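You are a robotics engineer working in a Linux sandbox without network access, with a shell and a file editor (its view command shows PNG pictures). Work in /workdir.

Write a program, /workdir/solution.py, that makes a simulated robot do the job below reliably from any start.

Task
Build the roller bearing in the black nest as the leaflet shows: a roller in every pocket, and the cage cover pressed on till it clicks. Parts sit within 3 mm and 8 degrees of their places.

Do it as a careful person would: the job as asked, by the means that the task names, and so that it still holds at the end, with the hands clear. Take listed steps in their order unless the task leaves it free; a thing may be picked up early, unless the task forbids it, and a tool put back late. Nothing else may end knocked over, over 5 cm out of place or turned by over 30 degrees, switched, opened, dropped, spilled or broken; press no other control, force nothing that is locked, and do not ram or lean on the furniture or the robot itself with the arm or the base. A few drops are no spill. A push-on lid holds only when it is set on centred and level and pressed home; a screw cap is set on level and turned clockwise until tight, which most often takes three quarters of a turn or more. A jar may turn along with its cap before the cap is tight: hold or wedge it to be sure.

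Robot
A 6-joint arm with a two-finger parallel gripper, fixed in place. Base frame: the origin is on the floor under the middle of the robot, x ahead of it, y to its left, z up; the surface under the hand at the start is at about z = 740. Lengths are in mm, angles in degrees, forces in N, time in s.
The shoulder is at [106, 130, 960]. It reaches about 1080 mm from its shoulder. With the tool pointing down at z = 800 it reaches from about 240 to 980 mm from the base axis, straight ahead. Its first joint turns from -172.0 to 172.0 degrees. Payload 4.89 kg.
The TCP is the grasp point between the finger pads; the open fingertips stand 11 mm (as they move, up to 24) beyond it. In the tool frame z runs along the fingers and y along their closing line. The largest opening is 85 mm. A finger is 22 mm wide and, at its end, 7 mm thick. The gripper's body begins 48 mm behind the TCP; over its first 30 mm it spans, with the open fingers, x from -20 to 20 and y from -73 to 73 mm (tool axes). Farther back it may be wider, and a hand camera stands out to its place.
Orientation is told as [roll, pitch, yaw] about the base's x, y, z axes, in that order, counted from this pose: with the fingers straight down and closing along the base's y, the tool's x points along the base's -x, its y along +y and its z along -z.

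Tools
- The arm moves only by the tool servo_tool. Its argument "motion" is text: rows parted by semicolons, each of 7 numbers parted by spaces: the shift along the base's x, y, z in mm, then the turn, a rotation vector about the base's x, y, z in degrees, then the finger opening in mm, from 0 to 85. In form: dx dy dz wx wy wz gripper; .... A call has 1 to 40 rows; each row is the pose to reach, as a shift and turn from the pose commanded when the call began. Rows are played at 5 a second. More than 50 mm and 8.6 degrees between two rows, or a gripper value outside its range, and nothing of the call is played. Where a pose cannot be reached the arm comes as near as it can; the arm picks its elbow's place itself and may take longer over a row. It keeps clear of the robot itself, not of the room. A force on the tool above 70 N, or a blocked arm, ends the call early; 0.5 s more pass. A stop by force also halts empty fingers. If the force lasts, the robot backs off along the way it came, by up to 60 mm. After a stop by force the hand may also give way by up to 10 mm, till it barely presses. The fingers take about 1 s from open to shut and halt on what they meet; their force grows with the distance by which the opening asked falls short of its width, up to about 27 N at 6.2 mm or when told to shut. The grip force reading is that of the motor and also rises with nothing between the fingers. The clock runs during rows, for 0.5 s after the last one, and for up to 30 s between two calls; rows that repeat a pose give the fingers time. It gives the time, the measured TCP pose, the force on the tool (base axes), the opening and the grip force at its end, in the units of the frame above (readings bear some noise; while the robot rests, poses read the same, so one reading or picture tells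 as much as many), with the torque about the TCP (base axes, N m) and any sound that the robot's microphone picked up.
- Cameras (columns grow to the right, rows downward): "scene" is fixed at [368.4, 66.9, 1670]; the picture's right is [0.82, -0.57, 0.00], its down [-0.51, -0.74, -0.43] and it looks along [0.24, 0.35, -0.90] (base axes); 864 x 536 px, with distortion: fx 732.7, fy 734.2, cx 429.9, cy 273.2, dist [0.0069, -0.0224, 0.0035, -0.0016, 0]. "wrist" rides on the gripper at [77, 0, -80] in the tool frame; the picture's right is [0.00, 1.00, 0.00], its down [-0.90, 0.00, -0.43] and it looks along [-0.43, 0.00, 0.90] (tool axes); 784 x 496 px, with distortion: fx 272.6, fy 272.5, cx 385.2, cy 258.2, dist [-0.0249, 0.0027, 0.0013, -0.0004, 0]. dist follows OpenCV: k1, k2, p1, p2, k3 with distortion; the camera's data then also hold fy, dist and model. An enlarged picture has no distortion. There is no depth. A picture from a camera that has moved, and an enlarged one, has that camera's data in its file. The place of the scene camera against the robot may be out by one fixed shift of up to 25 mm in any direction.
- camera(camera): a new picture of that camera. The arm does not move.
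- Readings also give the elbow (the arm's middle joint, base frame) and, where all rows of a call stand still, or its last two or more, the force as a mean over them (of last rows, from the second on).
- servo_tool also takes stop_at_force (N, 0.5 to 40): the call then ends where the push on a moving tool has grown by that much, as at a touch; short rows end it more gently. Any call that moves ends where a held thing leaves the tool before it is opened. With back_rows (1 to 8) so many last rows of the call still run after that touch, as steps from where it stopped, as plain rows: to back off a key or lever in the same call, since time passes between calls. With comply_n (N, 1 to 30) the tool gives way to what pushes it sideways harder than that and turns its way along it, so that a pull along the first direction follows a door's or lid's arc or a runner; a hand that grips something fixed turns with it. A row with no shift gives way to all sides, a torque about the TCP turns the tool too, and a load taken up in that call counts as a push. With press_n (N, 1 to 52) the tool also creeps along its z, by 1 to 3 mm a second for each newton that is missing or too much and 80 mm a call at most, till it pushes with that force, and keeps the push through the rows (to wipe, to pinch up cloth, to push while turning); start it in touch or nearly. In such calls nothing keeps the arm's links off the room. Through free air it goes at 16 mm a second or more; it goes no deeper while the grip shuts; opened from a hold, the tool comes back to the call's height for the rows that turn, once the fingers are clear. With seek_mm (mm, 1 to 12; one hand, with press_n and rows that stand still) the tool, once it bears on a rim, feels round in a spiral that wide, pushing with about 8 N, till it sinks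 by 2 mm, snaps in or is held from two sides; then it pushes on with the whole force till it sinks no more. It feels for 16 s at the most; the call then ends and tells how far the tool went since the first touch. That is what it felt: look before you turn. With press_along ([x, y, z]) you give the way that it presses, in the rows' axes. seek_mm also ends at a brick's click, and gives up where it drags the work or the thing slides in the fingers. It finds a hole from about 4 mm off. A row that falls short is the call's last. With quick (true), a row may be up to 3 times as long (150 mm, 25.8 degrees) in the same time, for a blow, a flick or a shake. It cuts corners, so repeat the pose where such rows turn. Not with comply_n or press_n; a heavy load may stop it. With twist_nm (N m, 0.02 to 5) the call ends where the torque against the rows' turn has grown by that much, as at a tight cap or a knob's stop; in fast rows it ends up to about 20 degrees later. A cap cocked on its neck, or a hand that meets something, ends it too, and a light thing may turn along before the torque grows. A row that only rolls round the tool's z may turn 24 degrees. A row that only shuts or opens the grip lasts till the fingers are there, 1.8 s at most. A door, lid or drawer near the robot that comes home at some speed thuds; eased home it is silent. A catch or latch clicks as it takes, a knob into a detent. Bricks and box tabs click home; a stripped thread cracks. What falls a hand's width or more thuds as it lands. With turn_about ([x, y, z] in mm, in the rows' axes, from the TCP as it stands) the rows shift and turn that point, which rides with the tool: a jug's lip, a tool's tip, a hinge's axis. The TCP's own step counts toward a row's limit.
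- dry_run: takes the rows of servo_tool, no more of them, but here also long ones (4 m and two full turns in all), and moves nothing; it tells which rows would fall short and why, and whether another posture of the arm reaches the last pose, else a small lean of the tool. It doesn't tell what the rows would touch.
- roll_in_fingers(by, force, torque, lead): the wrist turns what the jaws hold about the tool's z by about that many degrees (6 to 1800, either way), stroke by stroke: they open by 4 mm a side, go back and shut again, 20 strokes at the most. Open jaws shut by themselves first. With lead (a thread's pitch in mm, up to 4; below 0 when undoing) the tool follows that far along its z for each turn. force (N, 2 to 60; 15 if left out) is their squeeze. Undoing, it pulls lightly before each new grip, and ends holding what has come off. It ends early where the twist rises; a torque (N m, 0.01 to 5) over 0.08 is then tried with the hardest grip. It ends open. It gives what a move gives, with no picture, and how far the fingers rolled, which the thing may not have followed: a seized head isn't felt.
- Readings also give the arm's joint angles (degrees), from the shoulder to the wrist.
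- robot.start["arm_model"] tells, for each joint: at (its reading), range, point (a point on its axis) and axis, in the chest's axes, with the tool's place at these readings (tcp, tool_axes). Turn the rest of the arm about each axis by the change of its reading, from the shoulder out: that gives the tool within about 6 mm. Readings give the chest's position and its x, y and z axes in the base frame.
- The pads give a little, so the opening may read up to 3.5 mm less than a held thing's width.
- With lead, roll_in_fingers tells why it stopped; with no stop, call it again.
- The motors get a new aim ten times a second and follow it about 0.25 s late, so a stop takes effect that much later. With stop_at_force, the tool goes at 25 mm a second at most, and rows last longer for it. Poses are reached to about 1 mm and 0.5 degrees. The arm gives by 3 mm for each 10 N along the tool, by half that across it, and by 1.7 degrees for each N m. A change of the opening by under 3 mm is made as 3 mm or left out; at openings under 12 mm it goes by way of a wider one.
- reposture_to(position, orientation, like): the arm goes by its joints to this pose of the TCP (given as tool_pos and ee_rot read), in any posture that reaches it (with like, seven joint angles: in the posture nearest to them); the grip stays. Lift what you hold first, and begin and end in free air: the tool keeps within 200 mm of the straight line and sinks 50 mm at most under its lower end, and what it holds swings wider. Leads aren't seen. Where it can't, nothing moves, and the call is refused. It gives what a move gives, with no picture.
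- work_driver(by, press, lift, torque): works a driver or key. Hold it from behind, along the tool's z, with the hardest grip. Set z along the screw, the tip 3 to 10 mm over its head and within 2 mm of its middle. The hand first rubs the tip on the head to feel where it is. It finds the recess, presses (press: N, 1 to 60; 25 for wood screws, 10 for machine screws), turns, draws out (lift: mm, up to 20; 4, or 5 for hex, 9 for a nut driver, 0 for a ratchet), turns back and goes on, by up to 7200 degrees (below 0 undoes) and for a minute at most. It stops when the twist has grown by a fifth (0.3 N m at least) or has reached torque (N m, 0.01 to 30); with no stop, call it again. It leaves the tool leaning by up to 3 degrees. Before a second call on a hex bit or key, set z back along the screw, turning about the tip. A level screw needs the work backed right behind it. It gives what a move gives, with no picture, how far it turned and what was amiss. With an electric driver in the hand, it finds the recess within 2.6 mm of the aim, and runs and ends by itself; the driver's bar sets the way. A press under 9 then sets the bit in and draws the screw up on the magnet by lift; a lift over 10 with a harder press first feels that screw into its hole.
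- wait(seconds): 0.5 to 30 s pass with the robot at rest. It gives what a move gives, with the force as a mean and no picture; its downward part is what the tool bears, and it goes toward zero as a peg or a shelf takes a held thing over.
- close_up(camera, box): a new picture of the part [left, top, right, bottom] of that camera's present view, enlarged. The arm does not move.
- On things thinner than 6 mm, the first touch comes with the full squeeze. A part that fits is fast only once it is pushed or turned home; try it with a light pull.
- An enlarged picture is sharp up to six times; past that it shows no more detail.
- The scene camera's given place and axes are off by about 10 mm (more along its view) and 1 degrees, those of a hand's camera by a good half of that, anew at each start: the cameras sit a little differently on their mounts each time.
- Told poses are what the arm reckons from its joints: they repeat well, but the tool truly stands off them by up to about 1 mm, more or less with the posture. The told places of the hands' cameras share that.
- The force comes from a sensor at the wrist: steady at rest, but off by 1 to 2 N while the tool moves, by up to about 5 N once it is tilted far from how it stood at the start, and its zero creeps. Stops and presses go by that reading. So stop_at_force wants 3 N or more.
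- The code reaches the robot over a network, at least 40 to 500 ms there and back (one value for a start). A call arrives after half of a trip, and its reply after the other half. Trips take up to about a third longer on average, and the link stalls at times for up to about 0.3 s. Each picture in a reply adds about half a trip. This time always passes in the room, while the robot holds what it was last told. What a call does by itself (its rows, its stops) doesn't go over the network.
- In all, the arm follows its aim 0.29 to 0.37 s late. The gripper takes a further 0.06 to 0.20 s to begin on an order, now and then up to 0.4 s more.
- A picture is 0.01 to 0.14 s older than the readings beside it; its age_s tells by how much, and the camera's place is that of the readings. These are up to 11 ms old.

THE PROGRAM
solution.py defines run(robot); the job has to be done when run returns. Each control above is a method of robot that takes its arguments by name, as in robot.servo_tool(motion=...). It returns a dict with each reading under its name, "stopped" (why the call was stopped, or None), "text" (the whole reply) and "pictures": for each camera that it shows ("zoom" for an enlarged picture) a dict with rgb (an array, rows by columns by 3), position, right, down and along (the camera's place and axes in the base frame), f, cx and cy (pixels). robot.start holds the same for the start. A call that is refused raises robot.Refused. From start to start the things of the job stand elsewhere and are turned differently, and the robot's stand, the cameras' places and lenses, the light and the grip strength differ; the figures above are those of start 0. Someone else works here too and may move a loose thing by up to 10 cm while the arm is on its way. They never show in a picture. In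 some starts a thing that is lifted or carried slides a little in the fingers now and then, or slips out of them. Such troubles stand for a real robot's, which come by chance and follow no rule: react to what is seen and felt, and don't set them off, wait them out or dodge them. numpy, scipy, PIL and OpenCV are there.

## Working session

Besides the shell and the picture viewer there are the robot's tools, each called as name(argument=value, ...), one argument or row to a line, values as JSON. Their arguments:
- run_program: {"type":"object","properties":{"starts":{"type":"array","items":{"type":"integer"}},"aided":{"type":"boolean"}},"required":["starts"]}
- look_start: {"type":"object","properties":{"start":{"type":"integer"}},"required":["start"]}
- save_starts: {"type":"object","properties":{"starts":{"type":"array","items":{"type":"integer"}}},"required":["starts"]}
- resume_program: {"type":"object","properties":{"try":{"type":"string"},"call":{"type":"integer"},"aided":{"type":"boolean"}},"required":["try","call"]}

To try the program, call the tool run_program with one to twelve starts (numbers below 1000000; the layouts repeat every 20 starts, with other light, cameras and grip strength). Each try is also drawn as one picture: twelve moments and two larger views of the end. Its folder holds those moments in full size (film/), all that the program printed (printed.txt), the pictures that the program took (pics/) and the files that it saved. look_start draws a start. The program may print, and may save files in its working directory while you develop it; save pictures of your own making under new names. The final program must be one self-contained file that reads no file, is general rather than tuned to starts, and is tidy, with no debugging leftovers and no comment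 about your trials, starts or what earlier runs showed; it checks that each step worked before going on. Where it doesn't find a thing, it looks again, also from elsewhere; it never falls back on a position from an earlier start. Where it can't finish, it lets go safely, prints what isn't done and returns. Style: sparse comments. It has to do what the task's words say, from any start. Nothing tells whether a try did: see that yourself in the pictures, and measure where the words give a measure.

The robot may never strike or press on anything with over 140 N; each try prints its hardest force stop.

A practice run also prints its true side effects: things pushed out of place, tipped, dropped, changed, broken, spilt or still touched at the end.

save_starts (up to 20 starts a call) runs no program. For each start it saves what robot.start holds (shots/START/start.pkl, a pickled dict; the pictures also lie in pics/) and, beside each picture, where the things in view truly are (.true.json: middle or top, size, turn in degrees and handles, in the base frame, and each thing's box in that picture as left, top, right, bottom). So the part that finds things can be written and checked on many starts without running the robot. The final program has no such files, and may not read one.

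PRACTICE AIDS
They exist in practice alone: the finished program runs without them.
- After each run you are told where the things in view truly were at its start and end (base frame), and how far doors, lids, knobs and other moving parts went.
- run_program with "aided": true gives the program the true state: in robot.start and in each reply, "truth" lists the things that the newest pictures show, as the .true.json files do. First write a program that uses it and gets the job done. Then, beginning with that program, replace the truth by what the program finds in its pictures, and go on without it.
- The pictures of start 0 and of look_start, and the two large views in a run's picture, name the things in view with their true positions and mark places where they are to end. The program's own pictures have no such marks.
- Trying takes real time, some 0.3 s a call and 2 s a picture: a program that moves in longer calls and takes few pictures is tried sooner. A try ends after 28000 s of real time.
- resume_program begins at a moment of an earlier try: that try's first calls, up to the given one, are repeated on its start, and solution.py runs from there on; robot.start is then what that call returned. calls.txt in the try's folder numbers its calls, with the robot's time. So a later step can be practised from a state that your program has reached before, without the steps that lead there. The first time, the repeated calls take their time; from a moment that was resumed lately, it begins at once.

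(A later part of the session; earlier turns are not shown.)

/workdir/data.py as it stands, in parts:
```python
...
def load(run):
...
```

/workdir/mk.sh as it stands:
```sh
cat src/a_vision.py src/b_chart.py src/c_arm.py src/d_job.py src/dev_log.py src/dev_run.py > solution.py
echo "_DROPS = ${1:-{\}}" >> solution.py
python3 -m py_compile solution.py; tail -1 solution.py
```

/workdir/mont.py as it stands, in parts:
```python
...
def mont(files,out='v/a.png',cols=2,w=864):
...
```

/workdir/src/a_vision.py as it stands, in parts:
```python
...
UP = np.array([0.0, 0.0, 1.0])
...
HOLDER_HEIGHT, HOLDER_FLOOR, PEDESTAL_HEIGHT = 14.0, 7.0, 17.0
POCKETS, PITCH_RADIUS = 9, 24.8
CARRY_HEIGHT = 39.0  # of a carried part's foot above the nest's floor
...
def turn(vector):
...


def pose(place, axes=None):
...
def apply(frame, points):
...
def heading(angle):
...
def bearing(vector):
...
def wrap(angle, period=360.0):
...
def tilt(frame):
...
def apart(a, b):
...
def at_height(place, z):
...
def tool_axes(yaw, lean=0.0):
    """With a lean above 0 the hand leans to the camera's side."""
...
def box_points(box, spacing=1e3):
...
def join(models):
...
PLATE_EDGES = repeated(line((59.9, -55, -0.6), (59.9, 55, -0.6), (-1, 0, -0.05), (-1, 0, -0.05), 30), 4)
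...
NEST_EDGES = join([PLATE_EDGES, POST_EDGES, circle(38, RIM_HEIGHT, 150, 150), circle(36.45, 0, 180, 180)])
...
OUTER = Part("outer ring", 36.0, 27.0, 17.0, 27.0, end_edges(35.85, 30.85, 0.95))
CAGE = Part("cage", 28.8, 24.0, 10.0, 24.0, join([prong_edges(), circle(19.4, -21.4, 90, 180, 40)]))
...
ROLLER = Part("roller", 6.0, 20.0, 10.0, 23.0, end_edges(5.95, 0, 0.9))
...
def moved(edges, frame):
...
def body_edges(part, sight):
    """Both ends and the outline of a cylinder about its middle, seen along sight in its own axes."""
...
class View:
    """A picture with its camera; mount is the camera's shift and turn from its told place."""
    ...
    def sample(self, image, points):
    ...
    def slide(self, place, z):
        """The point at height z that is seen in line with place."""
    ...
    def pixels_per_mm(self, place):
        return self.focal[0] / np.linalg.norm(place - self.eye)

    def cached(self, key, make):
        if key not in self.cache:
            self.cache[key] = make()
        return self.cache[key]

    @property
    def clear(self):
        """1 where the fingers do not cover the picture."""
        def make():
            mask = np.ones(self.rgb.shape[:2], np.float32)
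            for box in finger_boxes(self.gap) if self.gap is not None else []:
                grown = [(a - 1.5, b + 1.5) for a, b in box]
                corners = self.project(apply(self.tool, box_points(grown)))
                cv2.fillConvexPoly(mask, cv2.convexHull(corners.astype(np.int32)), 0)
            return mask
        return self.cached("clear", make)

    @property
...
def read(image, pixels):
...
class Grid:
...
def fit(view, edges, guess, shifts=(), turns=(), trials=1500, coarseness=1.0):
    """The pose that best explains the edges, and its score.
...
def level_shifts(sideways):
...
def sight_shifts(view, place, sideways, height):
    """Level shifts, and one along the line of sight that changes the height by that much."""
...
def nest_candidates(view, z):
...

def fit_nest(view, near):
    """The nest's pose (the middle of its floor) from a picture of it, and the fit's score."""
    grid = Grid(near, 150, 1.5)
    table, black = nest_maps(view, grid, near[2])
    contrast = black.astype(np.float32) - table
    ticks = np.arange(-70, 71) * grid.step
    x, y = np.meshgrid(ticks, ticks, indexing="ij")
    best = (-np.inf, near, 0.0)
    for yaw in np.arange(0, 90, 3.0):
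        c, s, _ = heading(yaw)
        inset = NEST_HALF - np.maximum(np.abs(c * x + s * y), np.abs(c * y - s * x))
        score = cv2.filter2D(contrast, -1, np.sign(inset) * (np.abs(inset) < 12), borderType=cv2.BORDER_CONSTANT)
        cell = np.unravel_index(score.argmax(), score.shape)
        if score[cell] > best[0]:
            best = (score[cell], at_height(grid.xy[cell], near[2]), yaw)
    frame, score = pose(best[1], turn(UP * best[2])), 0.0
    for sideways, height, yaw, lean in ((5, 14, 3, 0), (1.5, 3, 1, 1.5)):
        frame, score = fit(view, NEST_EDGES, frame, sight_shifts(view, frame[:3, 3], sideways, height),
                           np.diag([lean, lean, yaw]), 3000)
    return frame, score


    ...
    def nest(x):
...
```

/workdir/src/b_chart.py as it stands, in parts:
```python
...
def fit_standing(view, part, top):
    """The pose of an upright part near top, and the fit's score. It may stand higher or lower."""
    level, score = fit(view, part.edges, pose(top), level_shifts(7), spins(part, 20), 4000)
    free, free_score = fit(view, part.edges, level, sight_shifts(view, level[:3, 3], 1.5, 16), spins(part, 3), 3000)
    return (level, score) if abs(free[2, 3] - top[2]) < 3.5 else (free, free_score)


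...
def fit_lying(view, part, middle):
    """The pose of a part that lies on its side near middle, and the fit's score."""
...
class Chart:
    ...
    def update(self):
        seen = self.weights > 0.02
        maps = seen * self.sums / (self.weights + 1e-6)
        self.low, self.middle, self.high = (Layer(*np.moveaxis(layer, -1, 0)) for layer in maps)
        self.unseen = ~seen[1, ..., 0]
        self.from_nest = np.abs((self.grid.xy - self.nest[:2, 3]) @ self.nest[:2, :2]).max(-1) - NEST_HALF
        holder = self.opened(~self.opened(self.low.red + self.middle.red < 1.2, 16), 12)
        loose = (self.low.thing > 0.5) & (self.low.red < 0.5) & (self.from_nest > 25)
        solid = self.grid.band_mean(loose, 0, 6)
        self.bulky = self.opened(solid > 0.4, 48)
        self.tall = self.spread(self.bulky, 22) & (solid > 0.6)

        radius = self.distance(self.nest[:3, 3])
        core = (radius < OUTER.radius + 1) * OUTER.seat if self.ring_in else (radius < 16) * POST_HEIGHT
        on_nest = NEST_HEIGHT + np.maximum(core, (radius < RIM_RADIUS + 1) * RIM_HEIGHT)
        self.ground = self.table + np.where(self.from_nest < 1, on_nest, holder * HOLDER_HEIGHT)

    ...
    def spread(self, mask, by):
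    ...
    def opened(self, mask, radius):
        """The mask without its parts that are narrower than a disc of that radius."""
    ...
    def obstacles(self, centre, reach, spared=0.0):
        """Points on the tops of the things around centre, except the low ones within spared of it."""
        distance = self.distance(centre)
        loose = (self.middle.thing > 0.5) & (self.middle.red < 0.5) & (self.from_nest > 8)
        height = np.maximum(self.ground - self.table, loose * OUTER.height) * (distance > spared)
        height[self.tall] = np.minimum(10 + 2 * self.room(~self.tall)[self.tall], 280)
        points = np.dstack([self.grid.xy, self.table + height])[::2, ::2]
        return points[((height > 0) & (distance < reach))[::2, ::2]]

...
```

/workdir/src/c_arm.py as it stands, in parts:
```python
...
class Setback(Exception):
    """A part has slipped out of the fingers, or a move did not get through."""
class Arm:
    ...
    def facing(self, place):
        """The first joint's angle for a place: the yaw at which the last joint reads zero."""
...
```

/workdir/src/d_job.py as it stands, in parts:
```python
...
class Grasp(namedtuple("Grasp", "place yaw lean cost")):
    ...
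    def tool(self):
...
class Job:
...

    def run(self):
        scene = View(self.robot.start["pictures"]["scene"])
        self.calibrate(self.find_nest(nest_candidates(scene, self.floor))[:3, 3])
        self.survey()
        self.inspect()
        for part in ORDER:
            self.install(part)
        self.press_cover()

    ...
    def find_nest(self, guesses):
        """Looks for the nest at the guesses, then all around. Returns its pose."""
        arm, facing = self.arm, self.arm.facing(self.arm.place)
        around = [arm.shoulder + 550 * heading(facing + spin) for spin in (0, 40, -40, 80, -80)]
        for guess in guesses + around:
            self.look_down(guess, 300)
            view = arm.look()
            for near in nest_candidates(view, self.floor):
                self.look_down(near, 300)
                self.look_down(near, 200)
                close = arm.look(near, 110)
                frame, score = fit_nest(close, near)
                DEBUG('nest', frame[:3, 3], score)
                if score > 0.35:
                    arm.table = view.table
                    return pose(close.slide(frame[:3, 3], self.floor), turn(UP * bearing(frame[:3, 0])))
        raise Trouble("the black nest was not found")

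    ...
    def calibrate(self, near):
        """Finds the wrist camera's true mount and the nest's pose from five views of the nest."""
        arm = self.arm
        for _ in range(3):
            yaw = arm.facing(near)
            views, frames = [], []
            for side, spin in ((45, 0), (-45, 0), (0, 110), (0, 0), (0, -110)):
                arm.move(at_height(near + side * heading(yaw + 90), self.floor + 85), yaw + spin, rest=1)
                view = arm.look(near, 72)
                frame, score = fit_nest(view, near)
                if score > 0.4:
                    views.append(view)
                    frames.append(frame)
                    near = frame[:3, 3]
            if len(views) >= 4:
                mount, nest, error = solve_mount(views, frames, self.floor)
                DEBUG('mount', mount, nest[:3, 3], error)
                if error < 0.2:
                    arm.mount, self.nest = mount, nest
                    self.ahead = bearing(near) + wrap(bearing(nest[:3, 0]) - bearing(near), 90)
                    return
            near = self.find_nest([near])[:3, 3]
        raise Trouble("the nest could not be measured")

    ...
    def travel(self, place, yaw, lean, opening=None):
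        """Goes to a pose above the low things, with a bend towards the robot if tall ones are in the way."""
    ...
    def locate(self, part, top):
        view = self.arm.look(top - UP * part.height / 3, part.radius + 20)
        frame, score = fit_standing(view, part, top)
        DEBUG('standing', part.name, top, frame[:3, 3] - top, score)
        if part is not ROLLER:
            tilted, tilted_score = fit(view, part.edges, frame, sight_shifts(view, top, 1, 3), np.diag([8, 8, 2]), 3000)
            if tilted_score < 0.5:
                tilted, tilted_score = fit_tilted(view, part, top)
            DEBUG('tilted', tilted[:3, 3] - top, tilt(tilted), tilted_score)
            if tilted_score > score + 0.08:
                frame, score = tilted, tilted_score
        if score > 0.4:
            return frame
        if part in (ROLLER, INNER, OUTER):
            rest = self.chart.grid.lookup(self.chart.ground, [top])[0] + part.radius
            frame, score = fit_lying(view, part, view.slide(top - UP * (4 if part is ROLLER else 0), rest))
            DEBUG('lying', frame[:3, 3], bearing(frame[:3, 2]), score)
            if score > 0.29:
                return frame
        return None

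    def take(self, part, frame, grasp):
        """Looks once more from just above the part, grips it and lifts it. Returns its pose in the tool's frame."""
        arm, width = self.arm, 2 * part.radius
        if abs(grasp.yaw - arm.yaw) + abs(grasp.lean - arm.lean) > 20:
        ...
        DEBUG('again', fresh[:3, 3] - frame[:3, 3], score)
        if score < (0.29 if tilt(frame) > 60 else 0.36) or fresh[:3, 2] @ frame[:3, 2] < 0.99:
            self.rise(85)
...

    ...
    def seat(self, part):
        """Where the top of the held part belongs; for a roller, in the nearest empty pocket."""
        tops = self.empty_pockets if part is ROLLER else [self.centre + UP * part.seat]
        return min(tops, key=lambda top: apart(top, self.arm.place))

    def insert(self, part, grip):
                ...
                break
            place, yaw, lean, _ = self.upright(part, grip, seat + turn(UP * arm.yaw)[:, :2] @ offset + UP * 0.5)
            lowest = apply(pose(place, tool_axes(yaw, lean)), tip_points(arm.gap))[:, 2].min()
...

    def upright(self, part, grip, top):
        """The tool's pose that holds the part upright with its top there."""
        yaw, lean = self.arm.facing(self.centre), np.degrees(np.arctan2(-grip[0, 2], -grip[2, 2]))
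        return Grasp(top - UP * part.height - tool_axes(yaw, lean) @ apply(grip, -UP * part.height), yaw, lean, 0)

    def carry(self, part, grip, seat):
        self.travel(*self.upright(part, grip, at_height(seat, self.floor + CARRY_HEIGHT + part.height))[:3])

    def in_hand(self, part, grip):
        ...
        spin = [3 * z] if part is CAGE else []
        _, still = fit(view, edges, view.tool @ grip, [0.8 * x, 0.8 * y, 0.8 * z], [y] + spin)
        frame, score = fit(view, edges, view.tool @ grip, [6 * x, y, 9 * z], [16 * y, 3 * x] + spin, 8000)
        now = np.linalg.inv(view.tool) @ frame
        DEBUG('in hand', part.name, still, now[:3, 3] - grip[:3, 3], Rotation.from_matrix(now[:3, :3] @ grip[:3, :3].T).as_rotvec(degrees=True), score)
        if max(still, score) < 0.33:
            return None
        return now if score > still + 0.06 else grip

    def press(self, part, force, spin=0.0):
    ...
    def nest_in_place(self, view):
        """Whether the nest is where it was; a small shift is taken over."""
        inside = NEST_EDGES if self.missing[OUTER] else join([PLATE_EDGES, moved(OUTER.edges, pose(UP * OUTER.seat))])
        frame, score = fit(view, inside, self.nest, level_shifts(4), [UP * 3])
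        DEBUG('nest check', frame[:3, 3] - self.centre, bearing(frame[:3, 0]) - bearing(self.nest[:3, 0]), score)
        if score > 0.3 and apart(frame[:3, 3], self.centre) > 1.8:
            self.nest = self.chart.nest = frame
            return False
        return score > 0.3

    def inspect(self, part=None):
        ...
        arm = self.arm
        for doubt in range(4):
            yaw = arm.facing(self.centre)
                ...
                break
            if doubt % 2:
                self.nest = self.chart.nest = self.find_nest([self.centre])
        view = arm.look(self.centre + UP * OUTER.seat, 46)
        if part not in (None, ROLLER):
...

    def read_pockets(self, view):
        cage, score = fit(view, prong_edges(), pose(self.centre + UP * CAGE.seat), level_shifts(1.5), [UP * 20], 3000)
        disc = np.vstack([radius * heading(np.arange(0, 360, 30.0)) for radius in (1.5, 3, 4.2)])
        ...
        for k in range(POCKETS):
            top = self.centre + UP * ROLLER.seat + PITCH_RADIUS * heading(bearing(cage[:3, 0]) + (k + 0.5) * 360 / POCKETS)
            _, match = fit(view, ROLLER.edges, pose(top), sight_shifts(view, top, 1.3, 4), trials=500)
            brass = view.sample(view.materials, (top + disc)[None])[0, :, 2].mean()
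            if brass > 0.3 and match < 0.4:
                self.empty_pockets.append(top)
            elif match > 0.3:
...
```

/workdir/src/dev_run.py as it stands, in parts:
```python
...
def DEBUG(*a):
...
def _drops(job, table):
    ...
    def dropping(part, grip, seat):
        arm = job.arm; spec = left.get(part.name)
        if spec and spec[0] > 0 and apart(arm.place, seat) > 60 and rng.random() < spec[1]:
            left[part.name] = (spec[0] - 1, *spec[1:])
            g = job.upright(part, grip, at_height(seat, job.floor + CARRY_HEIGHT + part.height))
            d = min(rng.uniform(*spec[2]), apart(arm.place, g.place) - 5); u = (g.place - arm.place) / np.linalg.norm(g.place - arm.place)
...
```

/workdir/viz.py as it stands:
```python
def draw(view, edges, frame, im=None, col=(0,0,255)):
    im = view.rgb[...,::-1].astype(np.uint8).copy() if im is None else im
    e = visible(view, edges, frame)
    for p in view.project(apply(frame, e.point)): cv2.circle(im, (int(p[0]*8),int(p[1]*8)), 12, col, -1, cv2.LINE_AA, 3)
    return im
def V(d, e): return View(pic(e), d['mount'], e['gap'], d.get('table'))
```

View /workdir/v/a.png

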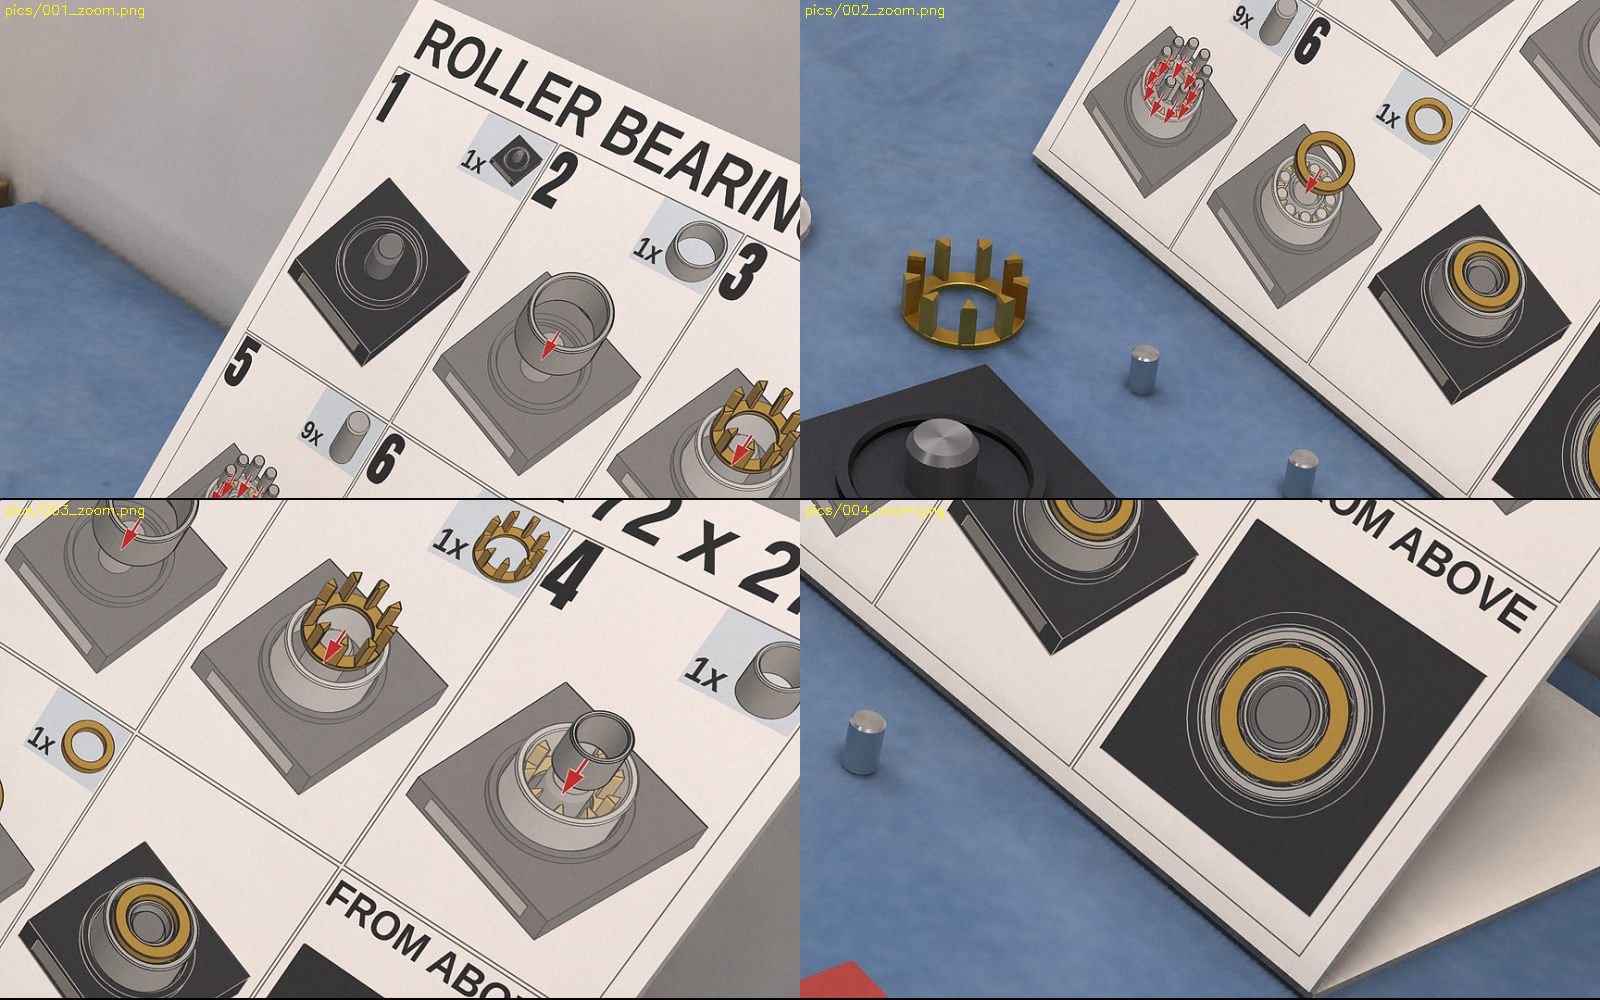

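```bash
cd /workdir; python3 - <<'E'
import cv2,numpy as np
im=cv2.imread('runs/002_start4/pics/003_zoom.png'); print(im.shape)
s=im.shape[1]/800
c=np.float32([[415,272],[540,425],[708,326],[567,183]])*s  # front-left, front-right, back-right, back-left
H=cv2.getPerspectiveTransform(c,np.float32([[100,700],[700,700],[700,100],[100,100]]))
a=cv2.warpPerspective(im,H,(800,800),flags=cv2.INTER_CUBIC)
c=np.float32([[199,160],[307,281],[451,177],[334,72]])*s
H=cv2.getPerspectiveTransform(c,np.float32([[100,700],[700,700],[700,100],[100,100]]))
b=cv2.warpPerspective(im,H,(800,800),flags=cv2.INTER_CUBIC)
cv2.imwrite('v/a.png',np.hstack([a,b]))
E
```

```text
(538, 864, 3)
```

View /workdir/v/a.png

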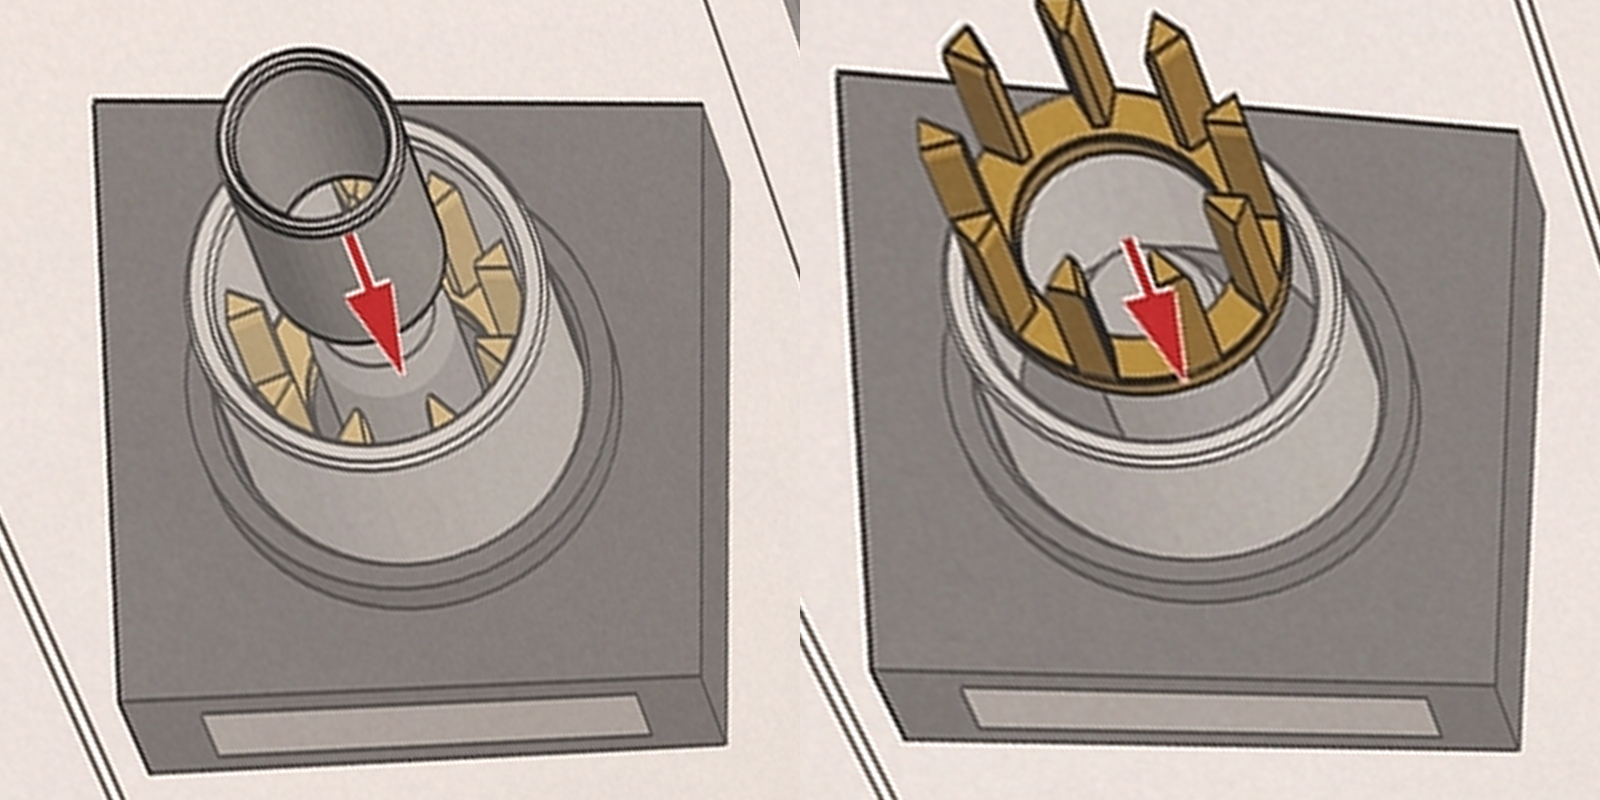

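```bash
cd /workdir; cat > t14.py <<'E'
exec(open('src/a_vision.py').read()); exec(open('src/b_chart.py').read()); exec(open('viz.py').read())
from data import *
import pickle
# leaflet direction from the scene picture
for s in range(20):
    st=pickle.load(open(f'shots/{s}/start.pkl','rb')); v=View(st['pictures']['scene'])
    c=nest_candidates(v,760)[0]; base=45 if s in (12,19) else 0
    out=[]
    for a in range(base-180,base+180,90):
        pts=apply(pose(at_height(c,780),turn(UP*a)),box_points(((220,320),(-120,120),(0,0)),10))
        out.append('%d:%.2f'%(a,v.sample(v.materials,pts[None])[0,:,1].mean()))
    print(s,np.round(c[:2]),round(bearing(c)),*out)
# nest check: true and false places
rng=np.random.default_rng(0)
for r in ('010_start61','010_start3'):
    d=load('runs/'+r); L=[l for l in open(f'runs/{r}/debug.txt') if 'nest check' in l]
    T=[];F=[]
    for k,l in enumerate(L[:14]+L[-4:]):
        e=d['log'][int(l.split('/p')[1].split()[0])-1]; v=V(d,e)
        full=NEST_EDGES if k<3 else join([PLATE_EDGES, moved(OUTER.edges, pose(UP * OUTER.seat))])
        T.append((fit(v,full,d['nest'],level_shifts(4),[UP*3])[1],fit(v,PLATE_EDGES,d['nest'],level_shifts(4),[UP*3])[1]))
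        g=pose(heading(rng.uniform(0,360))*rng.uniform(8,60))@d['nest']
        F.append((fit(v,full,g,level_shifts(4),[UP*3])[1],fit(v,PLATE_EDGES,g,level_shifts(4),[UP*3])[1]))
    print(np.round(T,2).T); print(np.round(F,2).T)
E
python3 t14.py
```

```text
0 [660. 364.] 29 -180:0.00 -90:0.00 0:0.78 90:0.07
1 [556. 372.] 34 -180:0.00 -90:0.02 0:0.89 90:0.04
2 [636. 296.] 25 -180:0.00 -90:0.01 0:0.52 90:0.05
3 [576. 308.] 28 -180:0.00 -90:0.01 0:0.77 90:0.06
4 [556. 336.] 31 -180:0.00 -90:0.01 0:0.60 90:0.01
5 [676. 440.] 33 -180:0.00 -90:0.00 0:0.79 90:0.11
6 [480. 592.] 51 -180:0.10 -90:0.00 0:0.01 90:0.73
7 [580. 236.] 22 -180:0.00 -90:0.00 0:0.44 90:0.10
8 [688. 328.] 25 -180:0.00 -90:0.00 0:0.53 90:0.09
9 [632. 316.] 27 -180:0.00 -90:0.00 0:0.66 90:0.05
10 [604. 404.] 34 -180:0.00 -90:0.01 0:0.79 90:0.08
11 [572. 248.] 23 -180:0.00 -90:0.00 0:0.75 90:0.01
12 [ 496. -604.] -51 -135:0.01 -45:0.77 45:0.03 135:0.02
13 [556. 264.] 25 -180:0.00 -90:0.01 0:0.60 90:0.07
14 [556. 292.] 28 -180:0.00 -90:0.02 0:0.78 90:0.01
15 [488. 576.] 50 -180:0.01 -90:0.00 0:0.02 90:0.72
16 [580. 260.] 24 -180:0.00 -90:0.01 0:0.71 90:0.12
17 [ 736. -132.] -10 -180:0.00 -90:0.01 0:0.60 90:0.11
18 [616. 360.] 30 -180:0.00 -90:0.01 0:0.69 90:0.05
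19 [ 580. -332.] -30 -135:0.01 -45:0.56 45:0.02 135:0.00
[[0.57 0.42 0.49 0.46 0.65 0.52 0.65 0.66 0.65 0.66 0.66 0.65 0.64 0.63
  0.67 0.45 0.69 0.71]
 [0.52 0.43 0.52 0.38 0.51 0.38 0.52 0.59 0.59 0.58 0.6  0.53 0.5  0.48
  0.54 0.47 0.54 0.55]]
[[0.07 0.21 0.06 0.06 0.08 0.27 0.3  0.2  0.09 0.06 0.25 0.11 0.08 0.15
  0.11 0.07 0.05 0.19]
 [0.07 0.37 0.09 0.05 0.19 0.21 0.24 0.34 0.1  0.13 0.54 0.16 0.08 0.37
  0.2  0.11 0.06 0.35]]
[[0.57 0.42 0.52 0.47 0.67 0.52 0.67 0.69 0.68 0.67 0.66 0.67 0.67 0.68
  0.68 0.5  0.69 0.69]
 [0.49 0.43 0.51 0.4  0.51 0.4  0.5  0.61 0.52 0.52 0.5  0.52 0.6  0.51
  0.5  0.49 0.52 0.51]]
[[0.11 0.09 0.11 0.09 0.07 0.05 0.07 0.18 0.33 0.13 0.06 0.3  0.17 0.07
  0.07 0.07 0.25 0.12]
 [0.35 0.06 0.15 0.07 0.1  0.12 0.09 0.12 0.19 0.16 0.06 0.27 0.18 0.08
  0.09 0.18 0.09 0.22]]
```

```bash
cd /workdir; cat > t15.py <<'E'
exec(open('src/a_vision.py').read()); exec(open('src/b_chart.py').read()); exec(open('viz.py').read())
from data import *
from mont import mont
ims=[]
for r,n,m in (('010_start1',94,(523,186,746)),('010_start1',97,(523,186,746)),('010_start61',106,(523,186,746))):
    d=load('runs/'+r); v=V(d,d['log'][n-1])
    f,s=fit_lying(v,ROLLER,np.array(m,float)); print(s,f[:3,3])
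    mid=f@pose(-UP*10); sight=(mid[:3,3]-v.eye)@mid[:3,:3]
    ims.append(draw(v,body_edges(ROLLER,sight/np.linalg.norm(sight)),mid))
mont(ims,'v/a.png',3,520)
for r in ('010_start1','010_start3','010_start46','010_start61'):
    d=load('runs/'+r); out=[]
    for l in open(f'runs/{r}/debug.txt'):
        if 'standing roller' in l:
            v=V(d,d['log'][int(l.split('/p')[1].split()[0])-1]); top=np.array(l.split('[')[1].split(']')[0].split(),float)
            level, score = fit(v, ROLLER.edges, pose(top), level_shifts(7), [], 4000)
            free, fs = fit(v, ROLLER.edges, level, sight_shifts(v, level[:3, 3], 1.5, 16), [], 3000)
            up, us = fit(v, ROLLER.edges, pose(v.slide(level[:3,3],top[2]+7)), level_shifts(2), [], 1000)
            out.append('%.2f/%+.2f/%+.1f/%+.2f'%(score,fs-score,free[2,3]-top[2],us-score))
    print(*out)
E
python3 t15.py
```

```text
0.2773161526254895 [513.81456167 190.1280398  746.        ]
0.36810384116338013 [513.37130208 189.63256987 746.        ]
0.3930364377714111 [514.27304184 190.75855694 746.        ]
0.67/+0.00/-0.3/-0.03 0.62/+0.00/+0.8/-0.06 0.66/-0.01/-4.1/-0.08 0.59/+0.00/-0.9/-0.06 0.52/+0.01/+2.5/-0.02 0.60/+0.01/+1.8/-0.05 0.60/+0.00/+0.1/-0.09 0.76/+0.00/+0.6/-0.08 0.19/+0.02/-19.2/-0.01 0.19/+0.02/-18.9/-0.01 0.64/-0.02/-5.0/-0.04
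0.66/+0.00/+0.0/-0.03 0.57/+0.00/+1.6/-0.04 0.50/+0.00/+1.1/-0.02 0.61/+0.01/+1.8/-0.05 0.54/+0.00/-0.9/-0.02 0.60/+0.00/+0.9/-0.06 0.60/+0.01/+1.7/-0.05 0.61/+0.01/+2.0/-0.04 0.53/+0.01/+1.6/-0.05 0.61/+0.00/+0.7/-0.08
0.66/+0.00/+0.1/-0.07 0.67/+0.00/-0.9/-0.10 0.64/+0.00/-0.3/-0.08 0.64/+0.00/-0.2/-0.08 0.62/+0.00/+0.0/-0.06 0.67/-0.00/-1.0/-0.08 0.65/-0.00/+0.2/-0.07 0.51/+0.01/+2.0/-0.04 0.67/+0.00/-0.4/-0.09 0.54/+0.01/+1.7/-0.10 0.56/+0.01/+1.6/-0.09
0.64/-0.00/-0.8/-0.03 0.65/+0.00/-0.3/-0.11 0.63/+0.00/-1.3/-0.09 0.60/+0.00/-0.9/-0.05 0.60/+0.01/+1.6/-0.06 0.62/+0.00/+1.0/-0.09 0.60/+0.00/-0.4/-0.10 0.75/+0.00/+0.3/-0.09 0.22/+0.02/-19.2/-0.02 0.66/+0.00/-1.6/-0.07
```

View /workdir/v/a.png

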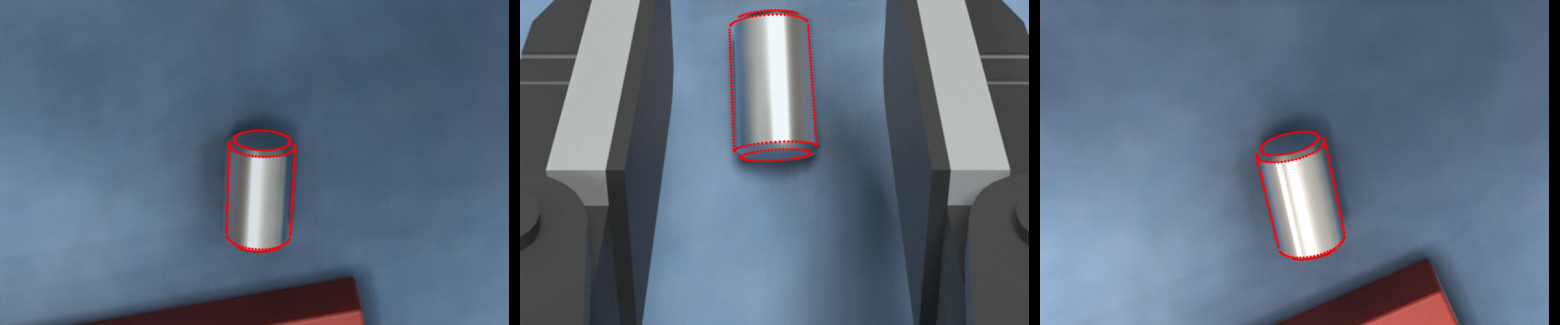

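```bash
cd /workdir; python3 - <<'E'
import re
def sub(path, old, new):
    s=open(path).read(); assert s.count(old)==1, (path, old, s.count(old)); open(path,'w').write(s.replace(old,new))
A,B,C,D='src/a_vision.py','src/b_chart.py','src/c_arm.py','src/d_job.py'
sub(A,'''def fit_nest(view, near):''','''def leaflet_side(view, nest):
    """The bearing from the nest to the white leaflet behind it."""
    patch = box_points(((220, 320), (-120, 120), (20, 20)), 10)

    def whiteness(side):
        points = apply(pose(nest[:3, 3], turn(UP * side)), patch)
        return view.sample(view.materials, points[None])[0, :, 1].mean()

    outward = bearing(nest[:3, 3])
    nearest = outward + wrap(bearing(nest[:3, 0]) - outward, 90)
    return max((nearest, nearest - 90 * np.sign(nearest - outward)), key=whiteness)


def fit_nest(view, near, edges=NEST_EDGES):''')
sub(A,'''fit(view, NEST_EDGES, frame, sight_shifts(view, frame[:3, 3], sideways, height),''','''fit(view, edges, frame, sight_shifts(view, frame[:3, 3], sideways, height),''')
sub(B,'''    return (level, score) if abs(free[2, 3] - top[2]) < 3.5 else (free, free_score)''',
'''    return (free, free_score) if abs(free[2, 3] - top[2]) > 3.5 and free_score > score + 0.012 else (level, score)''')
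sub(B,'''        holder = self.opened(''','''        self.holder = self.opened(''')
sub(B,'''on_nest, holder * HOLDER_HEIGHT)''','''on_nest, self.holder * HOLDER_HEIGHT)''')
sub(B,'''        loose = (self.middle.thing > 0.5) & (self.middle.red < 0.5) & (self.from_nest > 8)
''','''        loose = np.where(self.spread(self.holder, 8), self.middle.steel, self.middle.thing) > 0.5
        loose &= (self.middle.red < 0.5) & (self.from_nest > 8)
''')
sub(D,'''        self.calibrate(self.find_nest(nest_candidates(scene, self.floor))[:3, 3])
''','''        self.calibrate(self.find_nest(nest_candidates(scene, self.floor))[:3, 3])
        self.ahead = leaflet_side(scene, self.nest)
''')
sub(D,'''                    self.ahead = bearing(near) + wrap(bearing(nest[:3, 0]) - bearing(near), 90)
''','')
sub(D,'''    def run(self):''','''    @property
    def nest_edges(self):
        return NEST_EDGES if self.missing[OUTER] else join([PLATE_EDGES, moved(OUTER.edges, pose(UP * OUTER.seat))])

    def run(self):''')
sub(D,'''fit_nest(close, near)''','''fit_nest(close, near, self.nest_edges)''')
sub(D,'''                if score > 0.35:''','''                if score > 0.3:''')
sub(D,'''            if score > 0.29:''','''            if score > 0.22:''')
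sub(D,'''(0.29 if tilt(frame) > 60 else 0.36)''','''(0.22 if tilt(frame) > 60 else 0.36)''')
sub(D,'''        """Where the top of the held part belongs; for a roller, in the nearest empty pocket."""
        tops = self.empty_pockets if part is ROLLER else [self.centre + UP * part.seat]
        return min(tops, key=lambda top: apart(top, self.arm.place))
''','''        """Where the held part's top belongs, from the nest's middle; for a roller, in the nearest empty pocket."""
        if part is not ROLLER:
            return UP * part.seat
        if not self.empty_pockets:
            raise Setback("no empty pocket is seen")
        return min(self.empty_pockets, key=lambda pocket: apart(self.centre + pocket, self.arm.place))
''')
sub(D,'''self.upright(part, grip, seat + turn(''','''self.upright(part, grip, self.centre + seat + turn(''')
sub(D,'''        """The tool's pose that holds the part upright with its top there."""
        yaw, lean = self.arm.facing(self.centre), np.degrees(np.arctan2(-grip[0, 2], -grip[2, 2]))
''','''        """The tool's pose that holds the part upright with its top there, the cage turned as in the leaflet."""
        yaw, lean = self.arm.facing(self.centre), np.degrees(np.arctan2(-grip[0, 2], -grip[2, 2]))
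        if part is CAGE:
            yaw += wrap(self.ahead + 90 - bearing(tool_axes(yaw, lean) @ grip[:3, 0]), 360 / POCKETS)
''')
sub(D,'''        self.travel(*self.upright(part, grip, at_height(seat, self.floor + CARRY_HEIGHT + part.height))[:3])''',
'''        top = self.centre + at_height(seat, CARRY_HEIGHT + part.height)
        self.travel(*self.upright(part, grip, top)[:3])''')
sub(D,'''        _, still = fit(view, edges, view.tool @ grip, [0.8 * x, 0.8 * y, 0.8 * z], [y] + spin)
        frame, score = fit(view, edges, view.tool @ grip, [6 * x, y, 9 * z], [16 * y, 3 * x] + spin, 8000)
        now = np.linalg.inv(view.tool) @ frame
        DEBUG('in hand', part.name, still, now[:3, 3] - grip[:3, 3], Rotation.from_matrix(now[:3, :3] @ grip[:3, :3].T).as_rotvec(degrees=True), score)
        if max(still, score) < 0.33:
            return None
        return now if score > still + 0.06 else grip
''','''        firm, firm_score = fit(view, edges, view.tool @ grip, [2.5 * x, 0.8 * y], spin)
        slid, slid_score = fit(view, edges, view.tool @ grip, [6 * x, y, 9 * z], [16 * y, 3 * x] + spin, 8000)
        DEBUG('in hand', part.name, (np.linalg.inv(view.tool) @ firm - grip)[:3, 3], firm_score, (np.linalg.inv(view.tool) @ slid - grip)[:3, 3], Rotation.from_matrix(view.tool[:3, :3].T @ slid[:3, :3] @ grip[:3, :3].T).as_rotvec(degrees=True), slid_score)
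        if max(firm_score, slid_score) < 0.33:
            return None
        return np.linalg.inv(view.tool) @ (slid if slid_score > firm_score + 0.05 else firm)
''')
sub(D,'''        """Whether the nest is where it was; a small shift is taken over."""
        inside = NEST_EDGES if self.missing[OUTER] else join([PLATE_EDGES, moved(OUTER.edges, pose(UP * OUTER.seat))])
        frame, score = fit(view, inside, self.nest, level_shifts(4), [UP * 3])
        DEBUG('nest check', frame[:3, 3] - self.centre, bearing(frame[:3, 0]) - bearing(self.nest[:3, 0]), score)
        if score > 0.3 and apart(frame[:3, 3], self.centre) > 1.8:
            self.nest = self.chart.nest = frame
            return False
        return score > 0.3
''','''        """Whether the nest is about where it was; its pose in this view is taken over."""
        frame, score = fit(view, self.nest_edges, self.nest, level_shifts(4), [UP * 3])
        DEBUG('nest check', frame[:3, 3] - self.centre, bearing(frame[:3, 0]) - bearing(self.nest[:3, 0]), score)
        if score < 0.35:
            return False
        shift = apart(frame[:3, 3], self.centre)
        self.nest = self.chart.nest = frame
        return shift < 2.5
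''')
sub(D,'''            if doubt % 2:
                self.nest = self.chart.nest = self.find_nest([self.centre])
''','''            if doubt == 1:
                self.nest = self.chart.nest = self.find_nest([self.centre])
''')
sub(D,'''        for doubt in range(4):''','''        for doubt in range(3):''')
sub(D,'''            top = self.centre + UP * ROLLER.seat + PITCH_RADIUS * heading(bearing(cage[:3, 0]) + (k + 0.5) * 360 / POCKETS)
''','''            between_prongs = apply(cage, PITCH_RADIUS * heading((k + 0.5) * 360 / POCKETS))
            pocket = UP * ROLLER.seat + PITCH_RADIUS * heading(bearing(between_prongs - self.centre))
            top = self.centre + pocket
''')
sub(D,'''self.empty_pockets.append(top)''','''self.empty_pockets.append(pocket)''')
sub(D,'''level_shifts(1.5), [UP * 20], 3000)''','''level_shifts(2), [UP * 20], 3000)''')
sub('src/dev_run.py','''apart(arm.place, seat) > 60''','''apart(arm.place, job.centre + seat) > 60''')
sub('src/dev_run.py','''job.upright(part, grip, at_height(seat, job.floor + CARRY_HEIGHT + part.height))''','''job.upright(part, grip, job.centre + at_height(seat, CARRY_HEIGHT + part.height))''')
E
sh mk.sh "{'roller': (5, 0.6, (0, 90))}"
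```

```text
_DROPS = {'roller': (5, 0.6, (0, 90))}
```

run_program(
  starts=[0,12,15],
  aided=true,
)

```text
start 0: the program ran to its end; ended at 958 s after 510 calls; force stops 0; side effects: none; picture: runs/011_start0/film.png
truly, at the start (base frame, mm): outer ring middle [521.0, 493.0, 753.0], turned -20.0 degrees; inner ring middle [536.0, 618.0, 753.0], turned 179.0 degrees; brass cage middle [750.0, 460.0, 752.0], turned -164.0 degrees; steel roller middle [507.0, 392.0, 750.0], turned 33.0 degrees; steel roller middle [737.0, 237.0, 750.0], turned -80.0 degrees; steel roller middle [521.0, 342.0, 750.0], turned -32.0 degrees; steel roller middle [776.0, 127.0, 750.0], turned 26.0 degrees; steel roller middle [784.0, 300.0, 750.0], turned -161.0 degrees; steel roller middle [518.0, 162.0, 750.0], turned -60.0 degrees; steel roller middle [772.0, 333.0, 750.0], turned -32.0 degrees; steel roller middle [636.0, 477.0, 750.0], turned 92.0 degrees; steel roller middle [678.0, 57.0, 750.0], turned 4.0 degrees; brass cage cover middle [699.0, 589.0, 760.0], turned -121.0 degrees; roller holder middle [657.0, 170.0, 747.0], turned -90.0 degrees
truly, at the end (base frame, mm): outer ring middle [637.0, 360.0, 773.0], turned -36.0 degrees; inner ring middle [637.0, 360.0, 773.0], turned 155.0 degrees; brass cage middle [636.0, 360.0, 772.0], turned -170.0 degrees; steel roller middle [615.0, 372.0, 773.0], turned -77.0 degrees; steel roller middle [652.0, 341.0, 773.0], turned -63.0 degrees; steel roller middle [612.0, 355.0, 773.0], turned -38.0 degrees; steel roller middle [636.0, 335.0, 773.0], turned 60.0 degrees; steel roller middle [645.0, 383.0, 773.0], turned -61.0 degrees; steel roller middle [621.0, 341.0, 773.0], turned -25.0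 degrees; steel roller middle [661.0, 356.0, 773.0], turned 20.0 degrees; steel roller middle [628.0, 383.0, 773.0], turned -168.0 degrees; steel roller middle [658.0, 372.0, 773.0], turned 37.0 degrees; brass cage cover middle [636.0, 360.0, 787.0], turned -131.0 degrees; bearing nest middle [637.0, 360.0, 761.0], turned -90.0 degrees; leaflet middle [911.0, 365.0, 873.0], turned -90.0 degrees; ring pedestal middle [699.0, 589.0, 750.0], turned -121.0 degrees
finished 510 []

start 12: the program ran to its end; ended at 926 s after 544 calls; force stops 0; side effects: none; picture: runs/011_start12/film.png
truly, at the start (base frame, mm): outer ring middle [384.0, -431.0, 753.0], turned -3.0 degrees; inner ring middle [576.0, -387.0, 753.0], turned -1.0 degrees; brass cage middle [571.0, -726.0, 752.0], turned 43.0 degrees; steel roller middle [274.0, -808.0, 750.0], turned -16.0 degrees; steel roller middle [222.0, -703.0, 750.0], turned 119.0 degrees; steel roller middle [399.0, -649.0, 750.0], turned -35.0 degrees; steel roller middle [423.0, -690.0, 750.0], turned -165.0 degrees; steel roller middle [625.0, -563.0, 750.0], turned -117.0 degrees; steel roller middle [316.0, -608.0, 750.0], turned 159.0 degrees; steel roller middle [296.0, -538.0, 750.0], turned -24.0 degrees; steel roller middle [588.0, -661.0, 750.0], turned -37.0 degrees; steel roller middle [479.0, -752.0, 750.0], turned -122.0 degrees; brass cage cover middle [737.0, -532.0, 760.0], turned -149.0 degrees; bearing nest middle [493.0, -620.0, 761.0], turned -135.0 degrees
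truly, at the end (base frame, mm): outer ring middle [493.0, -620.0, 773.0], turned 0.0 degrees; inner ring middle [493.0, -620.0, 773.0], turned -15.0 degrees; brass cage middle [492.0, -621.0, 772.0], turned 25.0 degrees; steel roller middle [476.0, -638.0, 773.0], turned -14.0 degrees; steel roller middle [507.0, -641.0, 773.0], turned -98.0 degrees; steel roller middle [468.0, -623.0, 773.0], turned 10.0 degrees; steel roller middle [503.0, -598.0, 773.0], turned -80.0 degrees; steel roller middle [515.0, -610.0, 773.0], turned -140.0 degrees; steel roller middle [486.0, -597.0, 773.0], turned -98.0 degrees; steel roller middle [472.0, -607.0, 773.0], turned -11.0 degrees; steel roller middle [516.0, -627.0, 773.0], turned -42.0 degrees; steel roller middle [490.0, -645.0, 773.0], turned -124.0 degrees; brass cage cover middle [492.0, -621.0, 787.0], turned -168.0 degrees; bearing nest middle [493.0, -620.0, 761.0], turned -135.0 degrees; roller holder middle [373.0, -769.0, 747.0], turned -135.0 degrees; leaflet middle [696.0, -825.0, 873.0], turned -137.0 degrees
finished 544 []

start 15: the program ran to its end; ended at 664 s after 422 calls; force stops 0; side effects: none; picture: runs/011_start15/film.png
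truly, at the start (base frame, mm): outer ring middle [287.0, 544.0, 753.0], turned 168.0 degrees; inner ring middle [113.0, 508.0, 753.0], turned 94.0 degrees; brass cage middle [537.0, 700.0, 752.0], turned 84.0 degrees; steel roller middle [393.0, 595.0, 750.0], turned 128.0 degrees; steel roller middle [625.0, 430.0, 750.0], turned 58.0 degrees; steel roller middle [684.0, 724.0, 750.0], turned -45.0 degrees; steel roller middle [562.0, 452.0, 750.0], turned 35.0 degrees; steel roller middle [406.0, 703.0, 750.0], turned 15.0 degrees; steel roller middle [491.0, 437.0, 750.0], turned -67.0 degrees; steel roller middle [588.0, 560.0, 750.0], turned 107.0 degrees; steel roller middle [770.0, 587.0, 750.0], turned -48.0 degrees; steel roller middle [704.0, 505.0, 750.0], turned -156.0 degrees; brass cage cover middle [328.0, 674.0, 760.0], turned 35.0 degrees
truly, at the end (base frame, mm): outer ring middle [491.0, 587.0, 773.0], turned 158.0 degrees; inner ring middle [491.0, 587.0, 773.0], turned 71.0 degrees; brass cage middle [490.0, 586.0, 772.0], turned 81.0 degrees; steel roller middle [467.0, 595.0, 773.0], turned 127.0 degrees; steel roller middle [478.0, 608.0, 773.0], turned 143.0 degrees; steel roller middle [509.0, 603.0, 773.0], turned -92.0 degrees; steel roller middle [495.0, 563.0, 773.0], turned 62.0 degrees; steel roller middle [468.0, 578.0, 773.0], turned -18.0 degrees; steel roller middle [478.0, 565.0, 773.0], turned -55.0 degrees; steel roller middle [515.0, 587.0, 773.0], turned -116.0 degrees; steel roller middle [495.0, 611.0, 773.0], turned -39.0 degrees; steel roller middle [509.0, 571.0, 773.0], turned -149.0 degrees; brass cage cover middle [490.0, 586.0, 787.0], turned 19.0 degrees; bearing nest middle [490.0, 587.0, 761.0], turned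 0.0 degrees; roller holder middle [680.0, 607.0, 747.0], turned 0.0 degrees; leaflet middle [519.0, 856.0, 873.0], turned 0.0 degrees
finished 422 []
```

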